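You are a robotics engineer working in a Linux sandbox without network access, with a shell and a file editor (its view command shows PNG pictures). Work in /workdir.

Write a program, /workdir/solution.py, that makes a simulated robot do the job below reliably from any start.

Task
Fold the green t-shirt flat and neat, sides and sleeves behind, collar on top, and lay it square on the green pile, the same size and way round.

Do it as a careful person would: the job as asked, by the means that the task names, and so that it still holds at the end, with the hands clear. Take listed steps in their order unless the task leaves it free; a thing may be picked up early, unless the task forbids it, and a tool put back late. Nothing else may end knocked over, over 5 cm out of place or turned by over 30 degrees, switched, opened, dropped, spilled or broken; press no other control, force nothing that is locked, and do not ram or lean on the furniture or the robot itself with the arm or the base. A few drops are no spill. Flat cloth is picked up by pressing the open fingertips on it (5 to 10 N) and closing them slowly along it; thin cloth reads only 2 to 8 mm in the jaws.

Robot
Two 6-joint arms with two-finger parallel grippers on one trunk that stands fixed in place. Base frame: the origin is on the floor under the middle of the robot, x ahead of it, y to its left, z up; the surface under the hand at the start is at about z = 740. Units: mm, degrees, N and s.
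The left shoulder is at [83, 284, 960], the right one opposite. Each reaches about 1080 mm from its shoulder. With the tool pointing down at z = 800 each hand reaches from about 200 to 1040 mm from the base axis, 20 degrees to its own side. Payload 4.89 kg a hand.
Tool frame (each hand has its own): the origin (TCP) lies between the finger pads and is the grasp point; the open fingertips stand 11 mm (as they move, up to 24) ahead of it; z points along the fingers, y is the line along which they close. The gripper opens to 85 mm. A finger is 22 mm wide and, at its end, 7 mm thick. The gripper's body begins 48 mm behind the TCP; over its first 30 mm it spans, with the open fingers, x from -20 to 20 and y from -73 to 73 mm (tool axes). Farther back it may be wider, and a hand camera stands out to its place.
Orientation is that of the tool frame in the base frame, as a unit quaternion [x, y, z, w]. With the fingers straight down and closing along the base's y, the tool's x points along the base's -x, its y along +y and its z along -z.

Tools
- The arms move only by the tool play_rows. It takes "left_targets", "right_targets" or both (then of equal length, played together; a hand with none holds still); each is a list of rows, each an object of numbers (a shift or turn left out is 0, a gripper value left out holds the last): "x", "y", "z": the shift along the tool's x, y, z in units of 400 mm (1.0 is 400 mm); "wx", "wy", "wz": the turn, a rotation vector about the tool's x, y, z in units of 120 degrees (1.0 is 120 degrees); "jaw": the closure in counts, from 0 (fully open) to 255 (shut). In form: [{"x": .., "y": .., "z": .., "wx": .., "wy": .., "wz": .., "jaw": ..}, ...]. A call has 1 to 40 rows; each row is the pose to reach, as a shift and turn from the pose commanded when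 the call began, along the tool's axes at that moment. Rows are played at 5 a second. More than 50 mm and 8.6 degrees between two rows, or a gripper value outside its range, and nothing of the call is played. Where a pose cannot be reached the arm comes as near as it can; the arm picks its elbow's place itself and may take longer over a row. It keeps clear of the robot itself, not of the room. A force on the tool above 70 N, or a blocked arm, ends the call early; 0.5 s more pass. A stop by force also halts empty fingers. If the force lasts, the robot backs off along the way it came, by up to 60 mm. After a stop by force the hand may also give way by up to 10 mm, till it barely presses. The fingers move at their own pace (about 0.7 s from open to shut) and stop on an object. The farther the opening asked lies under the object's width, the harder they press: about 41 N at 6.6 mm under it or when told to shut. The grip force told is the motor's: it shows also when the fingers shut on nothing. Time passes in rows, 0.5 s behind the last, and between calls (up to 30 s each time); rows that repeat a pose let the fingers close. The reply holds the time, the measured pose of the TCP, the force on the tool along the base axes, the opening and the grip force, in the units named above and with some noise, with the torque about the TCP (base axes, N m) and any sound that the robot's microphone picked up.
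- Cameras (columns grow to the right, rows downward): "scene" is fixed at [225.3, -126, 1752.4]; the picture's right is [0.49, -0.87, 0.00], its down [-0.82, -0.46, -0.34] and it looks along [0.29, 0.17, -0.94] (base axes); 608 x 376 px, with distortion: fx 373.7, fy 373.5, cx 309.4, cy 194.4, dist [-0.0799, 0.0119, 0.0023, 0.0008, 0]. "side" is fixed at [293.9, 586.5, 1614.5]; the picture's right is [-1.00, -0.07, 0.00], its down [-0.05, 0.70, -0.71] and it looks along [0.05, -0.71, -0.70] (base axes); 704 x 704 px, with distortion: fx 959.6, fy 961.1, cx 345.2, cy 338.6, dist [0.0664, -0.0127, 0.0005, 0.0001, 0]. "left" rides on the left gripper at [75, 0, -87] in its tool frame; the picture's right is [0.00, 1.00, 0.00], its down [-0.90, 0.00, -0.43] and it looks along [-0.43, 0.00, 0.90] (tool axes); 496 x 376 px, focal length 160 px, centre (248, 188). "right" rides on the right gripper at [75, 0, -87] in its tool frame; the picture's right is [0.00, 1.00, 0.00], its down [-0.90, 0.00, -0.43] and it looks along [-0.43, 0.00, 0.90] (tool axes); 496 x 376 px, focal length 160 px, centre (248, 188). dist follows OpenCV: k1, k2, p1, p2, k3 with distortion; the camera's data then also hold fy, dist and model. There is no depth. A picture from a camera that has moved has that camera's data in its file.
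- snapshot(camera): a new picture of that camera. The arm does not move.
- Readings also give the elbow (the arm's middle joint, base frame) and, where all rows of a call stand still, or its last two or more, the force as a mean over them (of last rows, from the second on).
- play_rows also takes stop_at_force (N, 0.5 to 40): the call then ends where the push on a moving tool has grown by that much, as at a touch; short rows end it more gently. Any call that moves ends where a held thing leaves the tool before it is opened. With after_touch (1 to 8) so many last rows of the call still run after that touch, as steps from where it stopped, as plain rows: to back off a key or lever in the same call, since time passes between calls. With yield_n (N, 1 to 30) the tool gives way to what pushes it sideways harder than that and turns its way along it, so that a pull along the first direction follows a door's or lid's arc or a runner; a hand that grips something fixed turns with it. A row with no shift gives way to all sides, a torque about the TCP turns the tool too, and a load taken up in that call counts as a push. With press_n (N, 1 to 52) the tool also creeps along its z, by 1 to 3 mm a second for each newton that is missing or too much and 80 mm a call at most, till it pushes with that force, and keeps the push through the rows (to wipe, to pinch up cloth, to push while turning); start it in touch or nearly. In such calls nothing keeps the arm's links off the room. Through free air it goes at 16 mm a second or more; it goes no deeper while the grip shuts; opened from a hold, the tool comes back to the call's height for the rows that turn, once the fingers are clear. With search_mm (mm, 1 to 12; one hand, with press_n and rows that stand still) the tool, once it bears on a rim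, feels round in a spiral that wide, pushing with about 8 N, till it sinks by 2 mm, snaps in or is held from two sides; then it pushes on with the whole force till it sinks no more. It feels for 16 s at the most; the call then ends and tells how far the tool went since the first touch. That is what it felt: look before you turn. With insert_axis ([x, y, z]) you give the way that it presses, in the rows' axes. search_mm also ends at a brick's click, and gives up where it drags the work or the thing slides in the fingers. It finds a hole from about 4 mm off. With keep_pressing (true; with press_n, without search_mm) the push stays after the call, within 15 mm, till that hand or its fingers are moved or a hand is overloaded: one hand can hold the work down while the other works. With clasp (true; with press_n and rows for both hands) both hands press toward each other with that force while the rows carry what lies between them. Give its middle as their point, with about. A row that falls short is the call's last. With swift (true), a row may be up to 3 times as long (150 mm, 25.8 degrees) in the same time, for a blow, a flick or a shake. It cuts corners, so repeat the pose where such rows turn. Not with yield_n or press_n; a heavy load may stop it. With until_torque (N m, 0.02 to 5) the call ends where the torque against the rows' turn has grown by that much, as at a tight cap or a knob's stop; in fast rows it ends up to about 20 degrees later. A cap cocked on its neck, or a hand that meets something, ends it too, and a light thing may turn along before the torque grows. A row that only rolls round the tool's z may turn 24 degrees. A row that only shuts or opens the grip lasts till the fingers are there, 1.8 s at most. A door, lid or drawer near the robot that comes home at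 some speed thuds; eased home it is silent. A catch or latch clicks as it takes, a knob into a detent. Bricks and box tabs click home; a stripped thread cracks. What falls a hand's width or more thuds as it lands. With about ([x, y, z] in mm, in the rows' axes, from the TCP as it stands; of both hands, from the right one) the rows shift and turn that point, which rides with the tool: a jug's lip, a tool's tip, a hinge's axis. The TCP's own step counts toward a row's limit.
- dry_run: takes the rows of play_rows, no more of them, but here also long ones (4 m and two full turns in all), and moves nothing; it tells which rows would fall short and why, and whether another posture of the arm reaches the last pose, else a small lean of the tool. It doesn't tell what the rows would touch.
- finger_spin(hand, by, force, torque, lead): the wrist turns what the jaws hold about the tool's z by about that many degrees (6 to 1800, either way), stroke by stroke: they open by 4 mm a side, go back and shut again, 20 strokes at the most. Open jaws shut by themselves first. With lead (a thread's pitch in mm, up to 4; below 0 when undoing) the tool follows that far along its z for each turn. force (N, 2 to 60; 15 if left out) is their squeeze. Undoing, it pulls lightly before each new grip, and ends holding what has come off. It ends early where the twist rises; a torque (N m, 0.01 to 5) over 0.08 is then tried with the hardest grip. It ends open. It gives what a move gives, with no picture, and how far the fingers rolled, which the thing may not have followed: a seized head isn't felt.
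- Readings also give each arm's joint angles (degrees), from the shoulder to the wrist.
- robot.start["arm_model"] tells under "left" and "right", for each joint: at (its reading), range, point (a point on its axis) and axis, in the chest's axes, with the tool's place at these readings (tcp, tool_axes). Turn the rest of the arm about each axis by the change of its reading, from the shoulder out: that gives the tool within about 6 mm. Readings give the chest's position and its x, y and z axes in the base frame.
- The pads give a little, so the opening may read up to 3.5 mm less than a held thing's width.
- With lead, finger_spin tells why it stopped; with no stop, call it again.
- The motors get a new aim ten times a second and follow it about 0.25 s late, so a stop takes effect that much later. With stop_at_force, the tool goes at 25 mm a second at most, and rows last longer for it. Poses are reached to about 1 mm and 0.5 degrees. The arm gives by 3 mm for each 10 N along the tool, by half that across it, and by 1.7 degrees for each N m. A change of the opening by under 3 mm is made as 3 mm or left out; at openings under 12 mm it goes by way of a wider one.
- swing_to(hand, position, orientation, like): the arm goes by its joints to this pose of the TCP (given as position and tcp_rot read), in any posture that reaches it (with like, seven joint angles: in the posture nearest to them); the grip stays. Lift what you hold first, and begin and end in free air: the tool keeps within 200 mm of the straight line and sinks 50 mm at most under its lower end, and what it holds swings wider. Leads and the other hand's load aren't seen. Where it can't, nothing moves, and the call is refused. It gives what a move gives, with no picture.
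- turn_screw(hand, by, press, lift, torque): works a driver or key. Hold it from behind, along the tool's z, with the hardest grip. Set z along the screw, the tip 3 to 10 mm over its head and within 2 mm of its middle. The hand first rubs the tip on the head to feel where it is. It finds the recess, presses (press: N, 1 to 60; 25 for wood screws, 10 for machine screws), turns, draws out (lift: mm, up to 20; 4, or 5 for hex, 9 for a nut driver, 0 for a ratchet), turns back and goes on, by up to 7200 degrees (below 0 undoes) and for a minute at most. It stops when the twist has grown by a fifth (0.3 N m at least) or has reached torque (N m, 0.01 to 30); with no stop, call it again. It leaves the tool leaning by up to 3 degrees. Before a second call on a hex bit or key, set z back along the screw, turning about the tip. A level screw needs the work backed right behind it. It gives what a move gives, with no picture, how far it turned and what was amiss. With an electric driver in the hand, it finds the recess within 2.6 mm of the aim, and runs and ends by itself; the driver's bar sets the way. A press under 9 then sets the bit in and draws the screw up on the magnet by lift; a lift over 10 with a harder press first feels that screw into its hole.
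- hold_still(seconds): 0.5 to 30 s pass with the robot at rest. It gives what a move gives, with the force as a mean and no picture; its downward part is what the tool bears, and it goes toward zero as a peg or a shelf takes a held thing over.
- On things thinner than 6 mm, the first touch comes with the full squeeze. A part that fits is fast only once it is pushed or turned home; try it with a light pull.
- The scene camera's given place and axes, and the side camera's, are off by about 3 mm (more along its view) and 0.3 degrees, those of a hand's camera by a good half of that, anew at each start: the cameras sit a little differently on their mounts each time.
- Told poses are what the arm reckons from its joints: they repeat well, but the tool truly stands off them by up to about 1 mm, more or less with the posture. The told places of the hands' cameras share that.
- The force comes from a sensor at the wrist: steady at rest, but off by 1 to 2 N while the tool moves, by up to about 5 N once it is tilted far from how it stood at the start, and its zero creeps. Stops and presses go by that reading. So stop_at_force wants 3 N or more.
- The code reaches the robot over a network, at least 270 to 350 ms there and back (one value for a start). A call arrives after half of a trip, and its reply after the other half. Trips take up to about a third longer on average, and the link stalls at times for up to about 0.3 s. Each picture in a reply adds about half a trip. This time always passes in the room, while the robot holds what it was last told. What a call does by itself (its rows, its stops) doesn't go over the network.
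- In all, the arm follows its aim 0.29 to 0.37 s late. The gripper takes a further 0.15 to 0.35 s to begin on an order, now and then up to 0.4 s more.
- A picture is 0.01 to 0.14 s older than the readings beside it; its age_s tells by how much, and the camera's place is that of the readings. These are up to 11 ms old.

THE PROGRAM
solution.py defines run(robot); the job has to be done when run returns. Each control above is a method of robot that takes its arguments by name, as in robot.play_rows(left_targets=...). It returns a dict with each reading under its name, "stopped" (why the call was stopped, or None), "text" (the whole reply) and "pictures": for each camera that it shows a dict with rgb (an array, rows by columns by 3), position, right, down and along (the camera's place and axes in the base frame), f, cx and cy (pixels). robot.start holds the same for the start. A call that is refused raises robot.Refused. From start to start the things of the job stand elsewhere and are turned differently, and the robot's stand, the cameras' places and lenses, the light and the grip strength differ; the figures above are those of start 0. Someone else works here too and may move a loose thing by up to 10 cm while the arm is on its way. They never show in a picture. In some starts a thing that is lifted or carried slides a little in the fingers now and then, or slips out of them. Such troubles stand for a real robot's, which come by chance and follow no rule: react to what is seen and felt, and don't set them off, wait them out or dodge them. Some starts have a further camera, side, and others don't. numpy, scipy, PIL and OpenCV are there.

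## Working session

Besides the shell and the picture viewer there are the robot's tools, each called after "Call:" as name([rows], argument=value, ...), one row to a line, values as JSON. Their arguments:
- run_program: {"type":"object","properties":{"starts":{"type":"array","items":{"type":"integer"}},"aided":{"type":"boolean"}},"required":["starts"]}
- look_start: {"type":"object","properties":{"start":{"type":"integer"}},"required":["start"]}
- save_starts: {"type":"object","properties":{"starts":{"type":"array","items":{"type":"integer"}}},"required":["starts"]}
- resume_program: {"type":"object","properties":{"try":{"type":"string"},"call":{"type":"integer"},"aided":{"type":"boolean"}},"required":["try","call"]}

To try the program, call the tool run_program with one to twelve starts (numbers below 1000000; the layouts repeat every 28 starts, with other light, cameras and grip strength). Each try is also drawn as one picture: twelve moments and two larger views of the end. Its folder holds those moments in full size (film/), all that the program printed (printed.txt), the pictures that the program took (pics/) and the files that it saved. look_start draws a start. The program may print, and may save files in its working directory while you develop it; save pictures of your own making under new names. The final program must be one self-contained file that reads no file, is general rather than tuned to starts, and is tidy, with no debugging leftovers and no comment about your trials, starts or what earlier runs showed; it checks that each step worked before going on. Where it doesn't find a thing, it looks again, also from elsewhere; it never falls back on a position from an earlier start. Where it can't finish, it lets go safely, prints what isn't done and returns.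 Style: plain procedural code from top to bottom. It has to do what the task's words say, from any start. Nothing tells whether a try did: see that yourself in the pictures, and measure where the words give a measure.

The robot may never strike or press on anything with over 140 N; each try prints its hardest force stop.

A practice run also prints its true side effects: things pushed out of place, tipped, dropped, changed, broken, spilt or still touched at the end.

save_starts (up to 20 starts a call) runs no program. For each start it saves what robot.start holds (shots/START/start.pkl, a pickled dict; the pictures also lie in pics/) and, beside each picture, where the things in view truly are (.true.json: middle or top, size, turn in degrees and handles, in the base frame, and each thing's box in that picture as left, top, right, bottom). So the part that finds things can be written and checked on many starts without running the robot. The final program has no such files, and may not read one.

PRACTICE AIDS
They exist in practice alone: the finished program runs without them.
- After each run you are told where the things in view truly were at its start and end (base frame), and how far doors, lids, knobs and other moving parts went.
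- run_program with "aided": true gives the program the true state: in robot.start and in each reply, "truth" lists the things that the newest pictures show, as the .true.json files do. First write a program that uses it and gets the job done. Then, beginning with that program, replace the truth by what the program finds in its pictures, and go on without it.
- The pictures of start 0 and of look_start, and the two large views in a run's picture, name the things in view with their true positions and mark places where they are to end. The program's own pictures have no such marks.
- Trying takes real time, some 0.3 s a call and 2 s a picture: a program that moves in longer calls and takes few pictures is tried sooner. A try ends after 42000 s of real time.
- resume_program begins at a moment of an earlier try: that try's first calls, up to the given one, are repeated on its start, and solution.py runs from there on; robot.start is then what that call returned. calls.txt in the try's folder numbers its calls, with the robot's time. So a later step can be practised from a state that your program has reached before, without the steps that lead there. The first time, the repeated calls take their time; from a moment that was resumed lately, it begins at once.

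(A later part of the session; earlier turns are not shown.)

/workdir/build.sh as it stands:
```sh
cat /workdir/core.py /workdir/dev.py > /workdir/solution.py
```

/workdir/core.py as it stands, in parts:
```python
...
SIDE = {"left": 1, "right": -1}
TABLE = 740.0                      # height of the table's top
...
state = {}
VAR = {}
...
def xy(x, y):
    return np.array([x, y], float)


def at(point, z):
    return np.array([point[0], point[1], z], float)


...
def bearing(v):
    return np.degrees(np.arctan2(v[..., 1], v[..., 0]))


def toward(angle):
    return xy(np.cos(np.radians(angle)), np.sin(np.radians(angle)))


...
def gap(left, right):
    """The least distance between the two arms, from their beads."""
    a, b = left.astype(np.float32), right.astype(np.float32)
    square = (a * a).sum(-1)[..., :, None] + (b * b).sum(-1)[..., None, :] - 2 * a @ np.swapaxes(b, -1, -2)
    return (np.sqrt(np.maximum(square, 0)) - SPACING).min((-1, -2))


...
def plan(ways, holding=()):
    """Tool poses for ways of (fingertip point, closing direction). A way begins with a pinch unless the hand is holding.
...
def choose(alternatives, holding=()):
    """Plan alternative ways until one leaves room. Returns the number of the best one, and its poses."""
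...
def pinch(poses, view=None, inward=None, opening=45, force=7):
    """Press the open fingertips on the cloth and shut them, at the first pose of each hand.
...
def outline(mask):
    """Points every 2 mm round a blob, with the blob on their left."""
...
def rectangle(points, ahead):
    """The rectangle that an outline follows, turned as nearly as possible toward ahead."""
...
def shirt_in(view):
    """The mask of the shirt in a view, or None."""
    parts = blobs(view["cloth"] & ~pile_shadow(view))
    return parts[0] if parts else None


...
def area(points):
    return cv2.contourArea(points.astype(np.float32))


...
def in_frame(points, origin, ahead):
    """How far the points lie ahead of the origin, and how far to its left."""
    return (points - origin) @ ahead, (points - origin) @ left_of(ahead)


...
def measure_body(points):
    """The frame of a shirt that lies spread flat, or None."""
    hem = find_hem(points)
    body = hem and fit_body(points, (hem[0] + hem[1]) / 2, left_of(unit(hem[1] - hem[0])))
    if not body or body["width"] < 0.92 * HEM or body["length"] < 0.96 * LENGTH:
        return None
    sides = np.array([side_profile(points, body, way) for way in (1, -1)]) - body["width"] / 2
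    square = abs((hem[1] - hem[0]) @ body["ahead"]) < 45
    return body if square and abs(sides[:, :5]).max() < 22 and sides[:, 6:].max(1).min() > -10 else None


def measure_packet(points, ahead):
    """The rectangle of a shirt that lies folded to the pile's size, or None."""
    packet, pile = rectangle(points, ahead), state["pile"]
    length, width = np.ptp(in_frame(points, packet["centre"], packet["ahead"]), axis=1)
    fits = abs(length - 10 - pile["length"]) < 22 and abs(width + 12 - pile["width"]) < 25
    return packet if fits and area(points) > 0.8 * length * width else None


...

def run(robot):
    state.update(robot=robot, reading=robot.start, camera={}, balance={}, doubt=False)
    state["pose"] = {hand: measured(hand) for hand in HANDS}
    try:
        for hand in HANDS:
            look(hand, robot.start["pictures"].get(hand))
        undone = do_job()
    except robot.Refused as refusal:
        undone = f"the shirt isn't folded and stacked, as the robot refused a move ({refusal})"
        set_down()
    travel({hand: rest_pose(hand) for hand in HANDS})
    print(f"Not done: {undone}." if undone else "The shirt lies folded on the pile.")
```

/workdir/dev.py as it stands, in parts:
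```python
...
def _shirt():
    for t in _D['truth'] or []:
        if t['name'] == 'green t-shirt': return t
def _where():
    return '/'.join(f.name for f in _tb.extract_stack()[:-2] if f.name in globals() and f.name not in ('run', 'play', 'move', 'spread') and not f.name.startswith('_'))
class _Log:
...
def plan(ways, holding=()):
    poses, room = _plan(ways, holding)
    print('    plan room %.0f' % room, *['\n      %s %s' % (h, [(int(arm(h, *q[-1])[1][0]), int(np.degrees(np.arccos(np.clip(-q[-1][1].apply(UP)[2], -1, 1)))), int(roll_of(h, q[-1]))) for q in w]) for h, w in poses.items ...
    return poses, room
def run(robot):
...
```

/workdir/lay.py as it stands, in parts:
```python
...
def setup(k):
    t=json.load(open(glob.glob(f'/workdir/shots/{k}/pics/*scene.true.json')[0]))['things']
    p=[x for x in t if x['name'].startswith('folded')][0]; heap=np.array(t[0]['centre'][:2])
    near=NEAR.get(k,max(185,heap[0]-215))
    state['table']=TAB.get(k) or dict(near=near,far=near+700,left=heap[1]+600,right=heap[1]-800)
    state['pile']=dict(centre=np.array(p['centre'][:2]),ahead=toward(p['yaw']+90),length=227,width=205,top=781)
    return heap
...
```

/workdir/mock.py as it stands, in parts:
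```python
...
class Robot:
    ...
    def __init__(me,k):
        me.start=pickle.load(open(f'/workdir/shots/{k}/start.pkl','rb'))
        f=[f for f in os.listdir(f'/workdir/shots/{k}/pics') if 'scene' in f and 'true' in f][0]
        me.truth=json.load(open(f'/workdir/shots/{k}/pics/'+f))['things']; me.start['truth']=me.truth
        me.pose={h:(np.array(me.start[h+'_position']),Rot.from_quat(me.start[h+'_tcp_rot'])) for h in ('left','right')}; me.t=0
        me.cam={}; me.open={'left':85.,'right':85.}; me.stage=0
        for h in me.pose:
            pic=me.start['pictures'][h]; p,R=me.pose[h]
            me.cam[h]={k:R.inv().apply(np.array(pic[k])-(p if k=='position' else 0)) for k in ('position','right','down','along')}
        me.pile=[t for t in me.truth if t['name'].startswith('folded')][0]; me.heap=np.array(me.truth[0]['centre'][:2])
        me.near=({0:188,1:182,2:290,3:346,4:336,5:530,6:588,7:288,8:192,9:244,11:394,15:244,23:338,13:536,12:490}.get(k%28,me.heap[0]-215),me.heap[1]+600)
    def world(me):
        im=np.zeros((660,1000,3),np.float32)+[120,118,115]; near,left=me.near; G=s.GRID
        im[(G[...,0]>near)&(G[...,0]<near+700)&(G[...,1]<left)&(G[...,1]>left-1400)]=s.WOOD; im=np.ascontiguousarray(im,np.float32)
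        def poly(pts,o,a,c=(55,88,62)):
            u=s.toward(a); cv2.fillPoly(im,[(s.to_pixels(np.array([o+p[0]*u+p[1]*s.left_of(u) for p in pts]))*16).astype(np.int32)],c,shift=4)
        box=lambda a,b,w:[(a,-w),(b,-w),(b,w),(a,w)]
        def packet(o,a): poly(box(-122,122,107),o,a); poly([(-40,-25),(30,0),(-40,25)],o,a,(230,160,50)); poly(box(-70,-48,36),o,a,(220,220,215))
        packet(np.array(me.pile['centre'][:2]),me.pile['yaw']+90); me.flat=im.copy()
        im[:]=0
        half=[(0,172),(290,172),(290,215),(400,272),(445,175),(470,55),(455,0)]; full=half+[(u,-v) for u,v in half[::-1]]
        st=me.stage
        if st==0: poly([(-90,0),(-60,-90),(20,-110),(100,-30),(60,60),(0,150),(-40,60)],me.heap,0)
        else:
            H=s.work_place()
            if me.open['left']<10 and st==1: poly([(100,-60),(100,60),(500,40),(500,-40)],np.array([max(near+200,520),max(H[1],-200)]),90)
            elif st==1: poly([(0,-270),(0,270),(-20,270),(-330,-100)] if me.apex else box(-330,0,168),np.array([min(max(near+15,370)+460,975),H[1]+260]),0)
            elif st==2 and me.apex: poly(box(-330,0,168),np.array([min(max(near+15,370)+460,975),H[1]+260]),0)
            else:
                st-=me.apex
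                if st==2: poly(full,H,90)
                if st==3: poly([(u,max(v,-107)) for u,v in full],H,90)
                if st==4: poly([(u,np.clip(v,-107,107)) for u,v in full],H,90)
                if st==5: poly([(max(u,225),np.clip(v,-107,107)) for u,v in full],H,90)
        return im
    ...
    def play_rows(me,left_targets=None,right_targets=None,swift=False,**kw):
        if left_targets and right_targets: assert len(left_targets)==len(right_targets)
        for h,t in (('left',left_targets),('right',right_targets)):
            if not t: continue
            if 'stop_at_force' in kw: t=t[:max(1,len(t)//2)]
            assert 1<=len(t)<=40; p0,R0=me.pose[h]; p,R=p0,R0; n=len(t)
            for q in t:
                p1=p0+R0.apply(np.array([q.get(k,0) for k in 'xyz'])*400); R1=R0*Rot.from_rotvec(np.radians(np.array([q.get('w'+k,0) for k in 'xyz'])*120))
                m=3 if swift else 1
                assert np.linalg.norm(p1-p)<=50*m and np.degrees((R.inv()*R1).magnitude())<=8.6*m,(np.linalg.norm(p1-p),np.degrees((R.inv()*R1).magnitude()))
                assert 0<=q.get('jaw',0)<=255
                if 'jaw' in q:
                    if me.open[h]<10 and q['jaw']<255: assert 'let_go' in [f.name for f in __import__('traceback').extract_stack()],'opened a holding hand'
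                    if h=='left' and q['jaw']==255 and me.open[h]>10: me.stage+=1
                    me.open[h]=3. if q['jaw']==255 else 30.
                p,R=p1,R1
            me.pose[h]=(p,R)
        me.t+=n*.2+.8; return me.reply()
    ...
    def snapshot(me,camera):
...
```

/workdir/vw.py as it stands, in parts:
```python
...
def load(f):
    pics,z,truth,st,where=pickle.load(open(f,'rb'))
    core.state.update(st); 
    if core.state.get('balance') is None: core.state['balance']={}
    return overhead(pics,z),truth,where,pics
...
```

```bash
cd /workdir; sed -i 's/abs(sides\[:, :5\]).max() < 22/abs(sides[:, :4]).max() < 24/' core.py
cat > variants.py <<'E'
waist, shoulder = [(24, 9), (18, 11), (14, 12)][k % 3]
VAR.update(steps=5, once=True, waist=waist, shoulder=shoulder, grip=[100, 68][k % 2], taut=[0, 3][(k // 6) % 2], trail=[0, 100][(k // 2) % 2])
E
python3 - <<'E'
s=open('dev.py').read()
s=s.replace("for h, w in poses.items()])\n    return poses, room","for h, w in (poses or {}).items()])\n    return poses, room")
s=s.replace("print('    plan room %.0f' % room,","print('    plan room %.0f' % max(room, -999),")
s=s.replace("('run', 'play', 'move', 'spread')","('run', 'play', 'move', 'do_job', 'open_out', 'fold_and_stack')")
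s=s.replace("def run(robot):","""_carry = carry
def carry(poses, start=1, end=None, step=48):
    r = _carry(poses, start, end, step)
    if end == 4:
        state['robot'].snapshot(camera='scene'); t = _shirt(); print('    hang', t and (t['own_corners'], t['corners'], t['neck']))
    return r
def run(robot):""")
open('dev.py','w').write(s)
s=open('mock.py').read()
s=s.replace("max(v,-107)","max(v,-92)").replace("np.clip(v,-107,107)","np.clip(v,-92,92)").replace("max(u,225)","max(u,232)")
s=s.replace("if 'stop_at_force' in kw: t=","if kw.get('stop_at_force')==3: t=")
s=s.replace("me.near=({0:188,1:182,2:290,3:346,4:336,5:530,6:588,7:288,8:192,9:244,11:394,15:244,23:338,13:536,12:490}.get(k%28,me.heap[0]-215),me.heap[1]+600)",
"import lay; lay.setup(k%28); t=lay.state['table']; me.near=(t['near']+8,t['left']-3)")
s=s.replace("half=[(0,172),(290,172),(290,215),(400,272),(445,175),(470,55),(455,0)]","half=[(0,172),(290,172),(290,215),(400,272),(445,175),(457,92),(475,55),(460,0)]")
open('mock.py','w').write(s)
E
sh build.sh; (time python3 mock.py 6) 2>&1 | tail -12 & (python3 mock.py 15 1 2>&1 | tail -12); wait; grep -v "^      " /tmp/m_start6/log.txt | sed -e 's/ F\[0, 0, 0\]//g' -e 's/truth.*//' | cut -c1-200
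```

```text
real	0m17.206s
user	0m16.549s
sys	0m0.348s
VAR {'steps': 5, 'once': True, 'waist': 24, 'shoulder': 9, 'grip': 100, 'taut': 3, 'trail': 100}
[{'name': 'folded green t-shirt', 'centre': [906.0, -247.0, 771.0], 'size': [215.0, 244.0, 21.0], 'yaw': -95.0, 'tilt': 0, 'foot_top_z': [761.0, 781.0], 'box': [-1, 230, 134, 377]}]
#1 [0s] find_pile/find_table/scan/travel t=2.8 l [560.0, 351.7, 1270.7] o85.0 r [559.7, -351.3, 1270.0] o85.0 gap 415
    view v01 after call 3 find_pile/find_table/table_extent 
#4 [1s] find_pile/find_table/scan/travel t=5.6 l [833.6, 424.2, 1250.9] o85.0 r [771.5, -281.8, 1258.1] o85.0 gap 419
    view v02 after call 6 find_pile/find_table/table_extent 
    view v03 after call 6 find_pile/find_table 
#7 [2s] find_pile/measure_pile/look_at_pile/travel t=8.0 l [470.0, 470.0, 1080.0] o85.0 r [887.2, -100.3, 1047.3] o85.0 gap 388
#9 [3s] find_pile/measure_pile/look_at_pile/travel t=9.8 l [470.0, 470.0, 1080.0] o85.0 r [921.9, -249.3, 1049.8] o85.0 gap 415
    view v04 after call 10 find_pile/measure_pile 
    view v05 after call 10 find_pile/measure_pile 
#11 [4s] find_shirt/survey/travel t=12.6 l [799.7, 401.8, 1074.7] o85.0 r [799.4, -119.3, 1074.0] o85.0 gap 323
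    view v06 after call 13 find_shirt/survey 
    steps [] None
    plan room 21 
#14 [4s] draw_out/travel t=15.4 l [799.7, 401.8, 1074.7] o85.0 r [470.0, -470.0, 1080.0] o85.0 gap 426
#15 [4s] draw_out/pinch/travel t=18.4 l [801.9, 274.0, 822.0] o30.0 r [470.0, -470.0, 1080.0] o85.0 gap 417
#16 [4s] draw_out/pinch t=20.0 l [801.8, 274.1, 767.0] o30.0 r [470.0, -470.0, 1080.0] o85.0 gap 417
#17 [4s] draw_out/pinch t=21.0 l [801.8, 274.1, 767.0] o3.0 r [470.0, -470.0, 1080.0] o85.0 gap 417
#18 [4s] draw_out/carry/carry t=24.6 l [778.9, -8.3, 1423.8] o3.0 r [470.0, -470.0, 1080.0] o85.0 gap 346
#19 [5s] draw_out/carry/carry t=28.4 l [796.0, 485.0, 1064.0] o3.0 r [470.0, -470.0, 1080.0] o85.0 gap 428
#20 [5s] draw_out/travel t=31.4 l [796.0, 485.0, 1064.0] o3.0 r [763.8, 92.4, 1010.2] o85.0 gap 226
    view v07 after call 21 draw_out 
    plan room 28 
#22 [5s] draw_out/lay_by_tips/hang_and_lay/pinch/travel t=35.0 l [796.0, 485.0, 1064.0] o3.0 r [841.1, 53.5, 822.7] o30.0 gap 334
#23 [5s] draw_out/lay_by_tips/hang_and_lay/pinch t=36.6 l [796.0, 485.0, 1064.0] o3.0 r [841.2, 53.6, 767.7] o30.0 gap 337
#24 [5s] draw_out/lay_by_tips/hang_and_lay/pinch t=37.6 l [796.0, 485.0, 1064.0] o3.0 r [841.2, 53.6, 767.7] o3.0 gap 337
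#25 [6s] draw_out/lay_by_tips/hang_and_lay/carry/carry t=40.6 l [671.0, 440.0, 1214.0] o3.0 r [671.0, -30.1, 1214.0] o3.0 gap 332
#26 [6s] draw_out/lay_by_tips/hang_and_lay t=42.4 l [671.0, 480.0, 1214.0] o3.0 r [671.0, -70.1, 1214.0] o3.0 gap 384
#27 [6s] draw_out/lay_by_tips/hang_and_lay/carry/carry t=46.4 l [972.1, 473.4, 787.2] o3.0 r [966.3, -66.1, 788.4] o3.0 gap 382
#28 [6s] draw_out/lay_by_tips/hang_and_lay/let_go t=47.4 l [972.1, 473.4, 787.2] o30.0 r [966.3, -66.1, 788.4] o30.0 gap 382
#29 [6s] follow_pile/measure_pile/look_at_pile/travel t=50.4 l [470.0, 470.0, 1080.0] o30.0 r [879.5, -101.4, 1047.3] o30.0 gap 388
#31 [6s] follow_pile/measure_pile/look_at_pile/travel t=52.2 l [470.0, 470.0, 1080.0] o30.0 r [914.0, -250.2, 1049.5] o30.0 gap 415
    view v08 after call 32 follow_pile/measure_pile 
    view v09 after call 32 follow_pile/measure_pile 
#33 [7s] find_shirt/survey/travel t=55.0 l [806.0, 443.2, 1074.7] o30.0 r [805.7, -77.8, 1074.0] o30.0 gap 323
    view v10 after call 35 find_shirt/survey 
    steps ['tip'] None
    plan room 2 
    plan room 18 
#36 [10s] lay_by_hem/hang_and_lay/pinch/travel t=59.2 l [644.0, 358.0, 821.0] o30.0 r [644.0, 50.0, 821.0] o30.0 gap 162
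#38 [10s] lay_by_hem/hang_and_lay/pinch t=60.8 l [644.0, 358.0, 766.0] o30.0 r [644.0, 50.0, 766.0] o30.0 gap 162
#39 [10s] lay_by_hem/hang_and_lay/pinch t=63.0 l [665.0, 358.0, 766.0] o3.0 r [665.0, 50.0, 766.0] o3.0 gap 162
#40 [10s] lay_by_hem/hang_and_lay/carry/carry t=65.2 l [725.0, 358.0, 964.0] o3.0 r [725.0, 50.0, 964.0] o3.0 gap 162
#41 [10s] lay_by_hem/hang_and_lay t=66.6 l [725.0, 379.2, 964.0] o3.0 r [725.0, 28.8, 964.0] o3.0 gap 205
#42 [10s] lay_by_hem/hang_and_lay/carry/carry t=71.2 l [956.5, 495.9, 1250.5] o3.0 r [624.9, 411.8, 1241.5] o3.0 gap 15
#43 [10s] lay_by_hem/hang_and_lay/carry/carry t=76.0 l [963.9, -37.1, 778.2] o3.0 r [636.8, -41.0, 776.0] o3.0 gap 51
#44 [10s] lay_by_hem/hang_and_lay/let_go t=77.0 l [963.9, -37.1, 778.2] o30.0 r [636.8, -41.0, 776.0] o30.0 gap 51
#45 [10s] follow_pile/measure_pile/look_at_pile/travel t=80.6 l [470.0, 470.0, 1080.0] o30.0 r [880.3, -101.0, 1047.3] o30.0 gap 388
#47 [10s] follow_pile/measure_pile/look_at_pile/travel t=82.4 l [470.0, 470.0, 1080.0] o30.0 r [914.8, -249.8, 1049.5] o30.0 gap 415
    view v11 after call 48 follow_pile/measure_pile 
    view v12 after call 48 follow_pile/measure_pile 
#49 [11s] find_shirt/survey/travel t=85.2 l [806.0, 443.7, 1074.7] o30.0 r [805.7, -77.4, 1074.0] o30.0 gap 323
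    view v13 after call 51 find_shirt/survey 
    steps ['tip', 'hem'] {'origin': array([806.52, -55.  ]), 'ahead': array([-0.,  1.]), 'length': 474.85455276894925, 'width': 346.00410650445303}
    beyond [ 84.45  82.92  81.39  79.86  78.33 134.18 158.77 170.49] [ 85.16  83.26  81.35  79.45  77.55 119.52 117.75 115.84]
    plan room 19 
#52 [12s] fold_sides/fold_side/fold/pinch/travel t=89.2 l [1057.6, 361.9, 823.2] o30.0 r [968.0, -58.1, 823.3] o30.0 gap 368
#54 [13s] fold_sides/fold_side/fold/pinch t=90.8 l [1057.6, 361.9, 768.2] o30.0 r [973.9, -56.6, 768.4] o30.0 gap 366
#55 [13s] fold_sides/fold_side/fold/pinch t=93.0 l [1042.3, 347.5, 768.2] o3.0 r [953.8, -50.5, 768.4] o3.0 gap 346
#56 [13s] fold_sides/fold_side/fold/carry/carry t=96.6 l [749.8, 347.4, 780.0] o3.0 r [820.5, -35.6, 780.0] o3.0 gap 297
#57 [13s] fold_sides/fold_side/fold/set_down/let_go t=97.6 l [749.8, 347.4, 780.0] o30.0 r [820.5, -35.6, 780.0] o30.0 gap 297
#58 [13s] fold_sides/find_shirt/survey/travel t=101.8 l [805.7, 411.7, 1008.7] o30.0 r [805.4, -46.4, 1008.0] o30.0 gap 260
    view v14 after call 60 fold_sides/find_shirt/survey 
    beyond [ 1.74  0.39 -1.28 -2.66 -3.9  -5.3  -6.49 -7.87] [ 85.59  83.5   81.42  79.34  77.26 120.93 119.1  117.01]
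    plan room 60 
#61 [14s] fold_sides/fold_side/fold/pinch/travel t=106.2 l [628.0, 375.5, 821.0] o30.0 r [636.0, -38.5, 821.0] o30.0 gap 268
#63 [14s] fold_sides/fold_side/fold/pinch t=107.8 l [628.0, 375.4, 766.0] o30.0 r [636.0, -38.6, 766.0] o30.0 gap 268
#64 [14s] fold_sides/fold_side/fold/pinch t=110.0 l [649.0, 376.2, 766.0] o3.0 r [657.0, -37.7, 766.0] o3.0 gap 268
#65 [14s] fold_sides/fold_side/fold/carry/carry t=112.2 l [749.6, 380.5, 780.0] o3.0 r [776.0, -32.8, 780.0] o3.0 gap 268
#66 [14s] fold_sides/fold_side/fold/set_down/let_go t=113.2 l [749.6, 380.5, 780.0] o30.0 r [776.0, -32.8, 780.0] o30.0 gap 268
#67 [14s] fold_sides/find_shirt/survey/travel t=117.6 l [807.3, 413.8, 1008.7] o30.0 r [807.0, -44.3, 1008.0] o30.0 gap 260
    view v15 after call 69 fold_sides/find_shirt/survey 
    beyond [ 4.08  2.47  0.56 -0.99 -2.53 -4.22 -5.56 -7.19] [ 4.6   2.74  0.73 -1.16 -2.98 -4.82 -6.56 -8.18]
    plan room 19 
#70 [16s] fold_hem/fold/pinch/travel t=122.0 l [873.1, -49.8, 822.3] o30.0 r [718.8, -52.1, 823.3] o30.0 gap 32
#72 [16s] fold_hem/fold/pinch t=123.6 l [878.7, -52.0, 767.3] o30.0 r [718.7, -52.0, 768.4] o30.0 gap 38
#73 [16s] fold_hem/fold/pinch t=125.8 l [878.7, -31.0, 767.3] o3.0 r [718.7, -31.0, 768.4] o3.0 gap 38
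#74 [16s] fold_hem/fold/carry/carry t=130.4 l [881.0, 397.3, 794.0] o3.0 r [715.7, 384.0, 793.8] o3.0 gap 78
#75 [16s] fold_hem/fold/set_down/let_go t=131.4 l [881.0, 397.3, 794.0] o30.0 r [715.7, 384.0, 793.8] o30.0 gap 78
#76 [16s] fold_hem/find_shirt/survey/travel t=134.6 l [805.6, 499.4, 942.7] o30.0 r [782.6, 109.9, 943.0] o30.0 gap 191
    view v16 after call 78 fold_hem/find_shirt/survey 
#79 [16s] travel t=137.8 l [470.0, 470.0, 1080.0] o30.0 r [470.0, -470.0, 1080.0] o30.0 gap 353
Not done: once.
```

```bash
cd /workdir; python3 - <<'E'
from vw import *
view,t,w,p=load('/tmp/m_start6/v16.pkl'); pts=outline(shirt_in(view)); r=rectangle(pts,xy(0,1)); l,wd=np.ptp(in_frame(pts,r['centre'],r['ahead']),axis=1); print(r,l,wd,area(pts)/l/wd,state['pile'])
for f in ['011_start24/v12','011_start26/v12','011_start27/v12','011_start28/v13','011_start29/v12','011_start30/v12','011_start31/v13','011_start35/v12','011_start34/v13']:
    view,t,w,p=load('runs/'+f+'.pkl'); pts=outline(shirt_in(view)); r=rectangle(pts,xy(0,1)); l,wd=np.ptp(in_frame(pts,r['centre'],r['ahead']),axis=1); print(f,'%.0f %.0f %.2f'%(l,wd,area(pts)/l/wd),'pile %.0f %.0f'%(state['pile']['length'],state['pile']['width']),'%.1f'%bearing(r['ahead']),bool(measure_packet(pts,xy(0,1))))
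E
```

```text
{'centre': array([805.55649119, 295.70343699]), 'ahead': array([0.00923729, 0.99995734]), 'length': np.float64(237.4151183834477), 'width': np.float64(181.11997975532847)} 244.5688310891494 182.80215654791309 0.9558566226584917 {'centre': array([ 908.77057404, -246.76169545]), 'ahead': array([ 0.9954315 , -0.09547843]), 'length': np.float64(251.74678098785995), 'width': np.float64(221.48481007582438), 'top': np.float64(785.0), 'flame': array([ 891.14746, -245.00201], dtype=float32)}
011_start24/v12 249 209 0.88 pile 233 211 81.4 True
011_start26/v12 243 215 0.87 pile 232 210 86.4 True
011_start27/v12 240 205 0.89 pile 231 208 84.5 True
011_start28/v13 239 208 0.86 pile 232 210 86.6 True
011_start29/v12 239 213 0.92 pile 232 210 87.9 True
011_start30/v12 242 200 0.87 pile 231 209 85.4 True
011_start31/v13 238 199 0.87 pile 231 209 85.0 True
011_start35/v12 246 205 0.92 pile 232 209 84.9 True
011_start34/v13 245 195 0.83 pile 234 210 86.5 True
```

```bash
cd /workdir; sed -i 's/box(-122,122,107)/box(-112,112,101)/' mock.py; cat > ms.sh <<'E'
sh build.sh
echo "$@" | tr ' ' '\n' | OMP_NUM_THREADS=1 xargs -P2 -I{} sh -c 'python3 mock.py {} $(( {} % 2 )) 2>&1 | tail -5'
for k in "$@"; do python3 - $k <<'P'
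import sys,re
k=sys.argv[1]; L=open(f'/tmp/m_start{k}/log.txt').read().split('\n'); out=[];pend=[]
for l in L:
    if 'plan room' in l: pend.append(l.split()[2])
    elif l.startswith('#') and pend: out.append(l.split()[2].split('/')[0][:9]+':'+','.join(pend)); pend=[]
g=min(int(l.split()[-1]) for l in L if l.startswith('#'))
print(k,*out,'| gap',g,re.findall(r't=(\S+)','\n'.join(l for l in L if l.startswith('#')))[-1],L[-2][:40])
P
done
E
time sh ms.sh $(seq 0 27)
```

```text
0 draw_out:32 draw_out:18 lay_by_he:17 fold_side:24 fold_side:25 fold_hem:19 carry_to_:19 | gap 9 166.4 Not done: once.
1 draw_out:31 draw_out:20 lay_by_he:17 lay_by_he:17 fold_side:28 fold_side:28 fold_hem:21 carry_to_:17 | gap -3 198.4 Not done: once.
2 draw_out:22 draw_out:32 lay_by_he:15 fold_side:60 fold_side:28 fold_hem:20 carry_to_:20 | gap 16 165.8 Not done: once.
3 draw_out:28 draw_out:36 lay_by_he:16 lay_by_he:17 fold_side:60 fold_side:60 fold_hem:20 carry_to_:-9,-2,4,11 | gap -16 202.6 Not done: once.
4 draw_out:19 draw_out:36 lay_by_he:17 fold_side:60 fold_side:60 fold_hem:19 carry_to_:19 | gap 18 166.2 Not done: once.
5 draw_out:35 draw_out:20 lay_by_he:13 lay_by_he:13 fold_side:19 fold_side:60 fold_hem:17 carry_to_:18 | gap 11 202.0 Not done: once.
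6 draw_out:20 draw_out:20 lay_by_he:2,18 fold_side:20 fold_side:60 fold_hem:19 carry_to_:-55,-41,-28,-14,-1 | gap 16 166.8 Not done: once.
7 draw_out:20 draw_out:36 lay_by_he:18 lay_by_he:18 fold_side:60 fold_side:60 fold_hem:20 carry_to_:21 | gap -6 201.0 Not done: once.
8 draw_out:24 draw_out:20 lay_by_he:16 fold_side:26 fold_side:21 fold_hem:18 carry_to_:17 | gap 9 166.4 Not done: once.
9 draw_out:20 draw_out:36 lay_by_he:19 lay_by_he:18 fold_side:60 fold_side:47 fold_hem:21 carry_to_:18 | gap -6 199.8 Not done: once.
10 draw_out:28 draw_out:36 lay_by_he:18 fold_side:60 fold_side:60 fold_hem:19 carry_to_:20 | gap 15 167.2 Not done: once.
11 draw_out:25 draw_out:23 lay_by_he:3,17 lay_by_he:3,20 fold_side:37 fold_side:60 fold_hem:21 carry_to_:20 | gap 4 202.4 Not done: once.
12 draw_out:19 draw_out:31 lay_by_he:17 fold_side:19 fold_side:60 fold_hem:20 carry_to_:19 | gap 19 168.6 Not done: once.
13 draw_out:35 draw_out:20 lay_by_he:13 lay_by_he:13 fold_side:18 fold_side:60 fold_hem:17 carry_to_:-12,2,16 | gap 11 202.0 Not done: once.
14 draw_out:23 draw_out:40 lay_by_he:-999,-11,13 fold_side:60 fold_side:60 fold_hem:19 carry_to_:20 | gap 19 165.2 Not done: once.
15 draw_out:22 draw_out:36 lay_by_he:-999,-26,1,17 lay_by_he:-999,-26,1,18 fold_side:60 fold_side:19 fold_hem:18 carry_to_:18 | gap 12 199.4 Not done: once.
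16 draw_out:18 draw_out:33 lay_by_he:17 fold_side:60 fold_side:24 fold_hem:19 carry_to_:19 | gap 10 168.6 Not done: once.
17 draw_out:20 draw_out:22 lay_by_he:19 lay_by_he:18 fold_side:28 fold_side:45 fold_hem:20 carry_to_:18 | gap -5 200.0 Not done: once.
18 draw_out:17 draw_out:30 lay_by_he:18 fold_side:60 fold_side:24 fold_hem:20 carry_to_:19 | gap 28 168.8 Not done: once.
19 draw_out:28 draw_out:33 lay_by_he:18 lay_by_he:19 fold_side:60 fold_side:36 fold_hem:19 carry_to_:18 | gap 2 199.4 Not done: once.
20 draw_out:18 draw_out:30 lay_by_he:18 fold_side:20 fold_side:60 fold_hem:18 carry_to_:16 | gap 16 167.4 Not done: once.
21 draw_out:20 draw_out:36 lay_by_he:19 lay_by_he:18 fold_side:60 fold_side:45 fold_hem:19 carry_to_:21 | gap -6 199.6 Not done: once.
22 draw_out:27 draw_out:36 lay_by_he:17 fold_side:60 fold_side:60 fold_hem:20 carry_to_:4,17 | gap 18 168.0 Not done: once.
23 draw_out:27 draw_out:36 lay_by_he:18 lay_by_he:17 fold_side:60 fold_side:60 fold_hem:20 carry_to_:-3,1,4,8 | gap -11 202.4 Not done: once.
24 draw_out:20 draw_out:36 lay_by_he:4,21 fold_side:60 fold_side:60 fold_hem:19 carry_to_:17 | gap 15 167.4 Not done: once.
25 draw_out:17 draw_out:29 lay_by_he:18 lay_by_he:18 fold_side:19 fold_side:60 fold_hem:19 carry_to_:12 | gap 6 201.6 Not done: once.
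26 draw_out:19 draw_out:22 lay_by_he:18 fold_side:28 fold_side:45 fold_hem:19 carry_to_:20 | gap 14 167.2 Not done: once.
27 draw_out:22 draw_out:61 lay_by_he:18 lay_by_he:18 fold_side:19 fold_side:60 fold_hem:18 carry_to_:19 | gap 9 202.0 Not done: once.
real	5m32.409s
user	10m20.162s
sys	0m8.575s
```

```bash
cd /workdir; for k in 3 23 7 1 19 0 8; do awk -v k=$k '/^#/ && $NF<10 {print k, $0}' /tmp/m_start$k/log.txt | sed -e 's/ F\[0, 0, 0\]//g'; done;  grep -A3 "plan room" /tmp/m_start3/log.txt | sed -n 8,18p | cut -c1-200
```

```text
3 #42 [9s] lay_by_hem/hang_and_lay/carry/carry t=73.2 l [822.0, 394.1, 1250.9] o3.0 r [471.6, 374.1, 1246.0] o3.0 gap -16
23 #42 [9s] lay_by_hem/hang_and_lay/carry/carry t=73.4 l [823.3, 375.3, 1250.9] o3.0 r [473.9, 355.0, 1246.0] o3.0 gap -11
7 #42 [10s] lay_by_hem/hang_and_lay/carry/carry t=72.8 l [772.2, 395.6, 1250.2] o3.0 r [420.1, 381.0, 1250.5] o3.0 gap -6
1 #42 [10s] lay_by_hem/hang_and_lay/carry/carry t=72.8 l [732.5, 417.4, 1250.2] o3.0 r [379.8, 404.9, 1250.5] o3.0 gap -3
1 #58 [14s] lay_by_hem/hang_and_lay/carry/carry t=103.6 l [721.3, 419.0, 1250.2] o3.0 r [390.5, 401.8, 1248.9] o3.0 gap 9
19 #42 [9s] lay_by_hem/hang_and_lay/carry/carry t=73.0 l [731.9, 413.0, 1250.2] o3.0 r [379.5, 396.4, 1250.4] o3.0 gap 2
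0 #42 [10s] lay_by_hem/hang_and_lay/carry/carry t=70.8 l [721.2, 422.1, 1250.1] o3.0 r [390.6, 404.9, 1248.8] o3.0 gap 9
8 #42 [8s] lay_by_hem/hang_and_lay/carry/carry t=71.0 l [721.4, 525.7, 1250.1] o3.0 r [393.0, 502.3, 1241.5] o3.0 gap 9
      right [(43, 0, 25), (130, 0, -18), (92, 0, -16), (130, 0, -12), (62, 0, -7)]
#22 [5s] draw_out/lay_by_tips/hang_and_lay/pinch/travel t=34.6 l [548.0, 360.0, 1064.0] F[0, 0, 0] o3.0 r [594.6, -68.9, 822.0] F[0, 0, 0] o30.0 gap 320
--
    plan room 16 
      left [(42, 0, 3), (129, 0, -2), (17, 0, -108), (9, 13, -165), (9, 0, -165), (9, 0, -165), (15, 0, -157), (0, 6, -153), (5, 13, -152)] 
      right [(42, 0, 143), (22, 0, 140), (17, 13, 52), (58, 61, -62), (59, 61, -55), (130, 0, -38), (130, 0, -28), (65, 0, -18), (52, 0, -15)]
#36 [9s] lay_by_hem/hang_and_lay/pinch/travel t=60.0 l [515.6, -28.5, 821.0] F[0, 0, 0] o30.0 r [809.6, -180.5, 821.0] F[0, 0, 0] o30.0 gap 155
--
    plan room 17 
      left [(42, 0, 96), (130, 0, 95), (6, 0, 39), (21, 13, -11), (10, 0, 0), (29, 0, 14), (15, 0, 22), (0, 6, 26), (5, 14, 27)] 
      right [(42, 0, 66), (129, 0, 68), (11, 7, 6), (58, 61, -32), (82, 50, -19), (130, 0, -38), (130, 0, -28), (65, 0, -18), (52, 0, -15)]
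```

```bash
cd /workdir; cat > ed.py <<'E'
class Ed:
    def __init__(me,f='core.py'): me.f=f; me.s=open(f).read()
    def rep(me,a,b):
        assert me.s.count(a)==1,(me.s.count(a),a); me.s=me.s.replace(a,b)
    def cut(me,a,b,new):
        i=me.s.index(a); j=me.s.index(b,i) if b else len(me.s); me.s=me.s[:i]+new+me.s[j:]
    def save(me): open(me.f,'w').write(me.s)
E
python3 - <<'E'
from ed import Ed
e=Ed()
e.cut('def choose','def clearance','')
e.rep("np.maximum(28 - gap(","np.maximum(32 - gap(")
e.rep("HEM - 28), inward=inward)","HEM - 20), inward=inward)")
e.rep("slant, alternatives = 0 if inward is None else 90, []","slant, best = 0 if inward is None else 90, None")
e.rep('''        alternatives.append(ways)
    best, poses = choose(alternatives, holding)
    lay = lays[best]
''','''        poses, room = plan(ways, holding)
        if best is None or room > best[0]:
            best = room, poses, lay
        if room > 12:
            break
    _, poses, lay = best
''')
e.cut('    alternatives = []\n    for farthest','    if not (poses and pinch(poses, view, ahead','''    # Where the pile is hard to reach, the left hand grips nearer to the middle, and then the collar is set down sooner.
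    for nearer, sooner in ((0, 0), (14, 0), (28, 0), (28, 12), (28, 24), (28, 36)):
        keys = [(middle + 60 * ahead, TABLE + 130, line), (middle + 150 * ahead, top + length + 25, line)]
        keys += [(final + pile["ahead"] * out, top + z, goal) for out, z in (
            (length - 12 - sooner, length + 25), (length - 20 - sooner, length - 15), (0.52 * length, 0.62 * length), (35, 60), (0, 20))]
        offsets = {"left": min(half, 78 - nearer), "right": -half}
        poses, room = plan({hand: [(at(middle + v * toward(line), TABLE + 4), line + 90)]
                            + [(at(c + (v + SIDE[hand] * VAR['taut']) * toward(a), z), a + 90) for c, z, a in keys] for hand, v in offsets.items()})
        if room > 3:
            break
''')
e.save()
E
sed -i 's/box(-112,112,101)/box(-110,110,100)/' mock.py; time sh ms.sh 3 6 13 23 22 15 14 8; grep -h "inspect\|pile" /tmp/m_start3/log.txt | grep -v "^#\|view" | cut -c1-200
```

```text
3 draw_out:28 draw_out:36 lay_by_he:18 lay_by_he:20 fold_side:60 fold_side:60 fold_hem:22 carry_to_:-3,-6,-19,-14,-9,-4 | gap 1 203.8 Not done: once.
6 draw_out:20 draw_out:17 lay_by_he:13 fold_side:18 fold_side:60 fold_hem:18 carry_to_:-42,-45,-52,-41,-31,-20 | gap 13 168.0 Not done: once.
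13 draw_out:35 draw_out:20 lay_by_he:15 lay_by_he:15 fold_side:18 fold_side:60 fold_hem:24 carry_to_:2,0,-5,6 | gap 15 202.2 Not done: once.
23 draw_out:27 draw_out:36 lay_by_he:18 lay_by_he:18 fold_side:60 fold_side:60 fold_hem:26 carry_to_:1,-3,-16,-14,-11,-8 | gap 6 207.0 Not done: once.
22 draw_out:27 draw_out:36 lay_by_he:18 fold_side:60 fold_side:60 fold_hem:26 carry_to_:18 | gap 13 173.2 Not done: once.
15 draw_out:40 draw_out:43 lay_by_he:-999,-24,3,17 lay_by_he:-999,-24,3,17 fold_side:60 fold_side:21 fold_hem:26 carry_to_:24 | gap 24 198.2 Not done: once.
14 draw_out:23 draw_out:40 lay_by_he:-37,-8,17 fold_side:60 fold_side:60 fold_hem:23 carry_to_:21 | gap 29 165.6 Not done: once.
8 draw_out:24 draw_out:20 lay_by_he:20 fold_side:26 fold_side:21 fold_hem:27 carry_to_:18 | gap 8 166.4 Not done: once.
    inspect [-106.96  -97.09] [107.78  97.3 ] [227.64 207.76] False (array([0.7 , 0.24], dtype=float32), 0.9998854219530342)
real	1m56.008s
user	3m28.112s
sys	0m2.747s
```

```bash
cd /workdir; ls; wc -l core.py dev.py variants.py; cat variants.py; cat build.sh; cat ms.sh
```

```text
__pycache__
build.sh
c1.py
c2.py
c3.py
c4.py
calib.py
core.py
core_007.py
core_008.py
core_010.py
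core_011.py
crop.py
dev.py
e1.py
e2.py
e3.py
ed.py
edit12.py
fin.py
geo.py
h1.py
hm.py
lay.py
lg.py
lib.py
mk.py
mock.py
mont.py
ms.sh
outl.pkl
p1.py
pics
runs
shots
solution.py
start0
summ.py
t1.py
t2.py
t3.py
t4.py
t5.py
t6.py
t7.py
t8.py
t9.py
tables.json
variants.py
vw.py
 1134 core.py
   46 dev.py
    2 variants.py
 1182 total
waist, shoulder = [(24, 9), (18, 11), (14, 12)][k % 3]
VAR.update(steps=5, once=True, waist=waist, shoulder=shoulder, grip=[100, 68][k % 2], taut=[0, 3][(k // 6) % 2], trail=[0, 100][(k // 2) % 2])
cat /workdir/core.py /workdir/dev.py > /workdir/solution.py
sh build.sh
echo "$@" | tr ' ' '\n' | OMP_NUM_THREADS=1 xargs -P2 -I{} sh -c 'python3 mock.py {} $(( {} % 2 )) 2>&1 | tail -5'
for k in "$@"; do python3 - $k <<'P'
import sys,re
k=sys.argv[1]; L=open(f'/tmp/m_start{k}/log.txt').read().split('\n'); out=[];pend=[]
for l in L:
    if 'plan room' in l: pend.append(l.split()[2])
    elif l.startswith('#') and pend: out.append(l.split()[2].split('/')[0][:9]+':'+','.join(pend)); pend=[]
g=min(int(l.split()[-1]) for l in L if l.startswith('#'))
print(k,*out,'| gap',g,re.findall(r't=(\S+)','\n'.join(l for l in L if l.startswith('#')))[-1],L[-2][:40])
P
done
```

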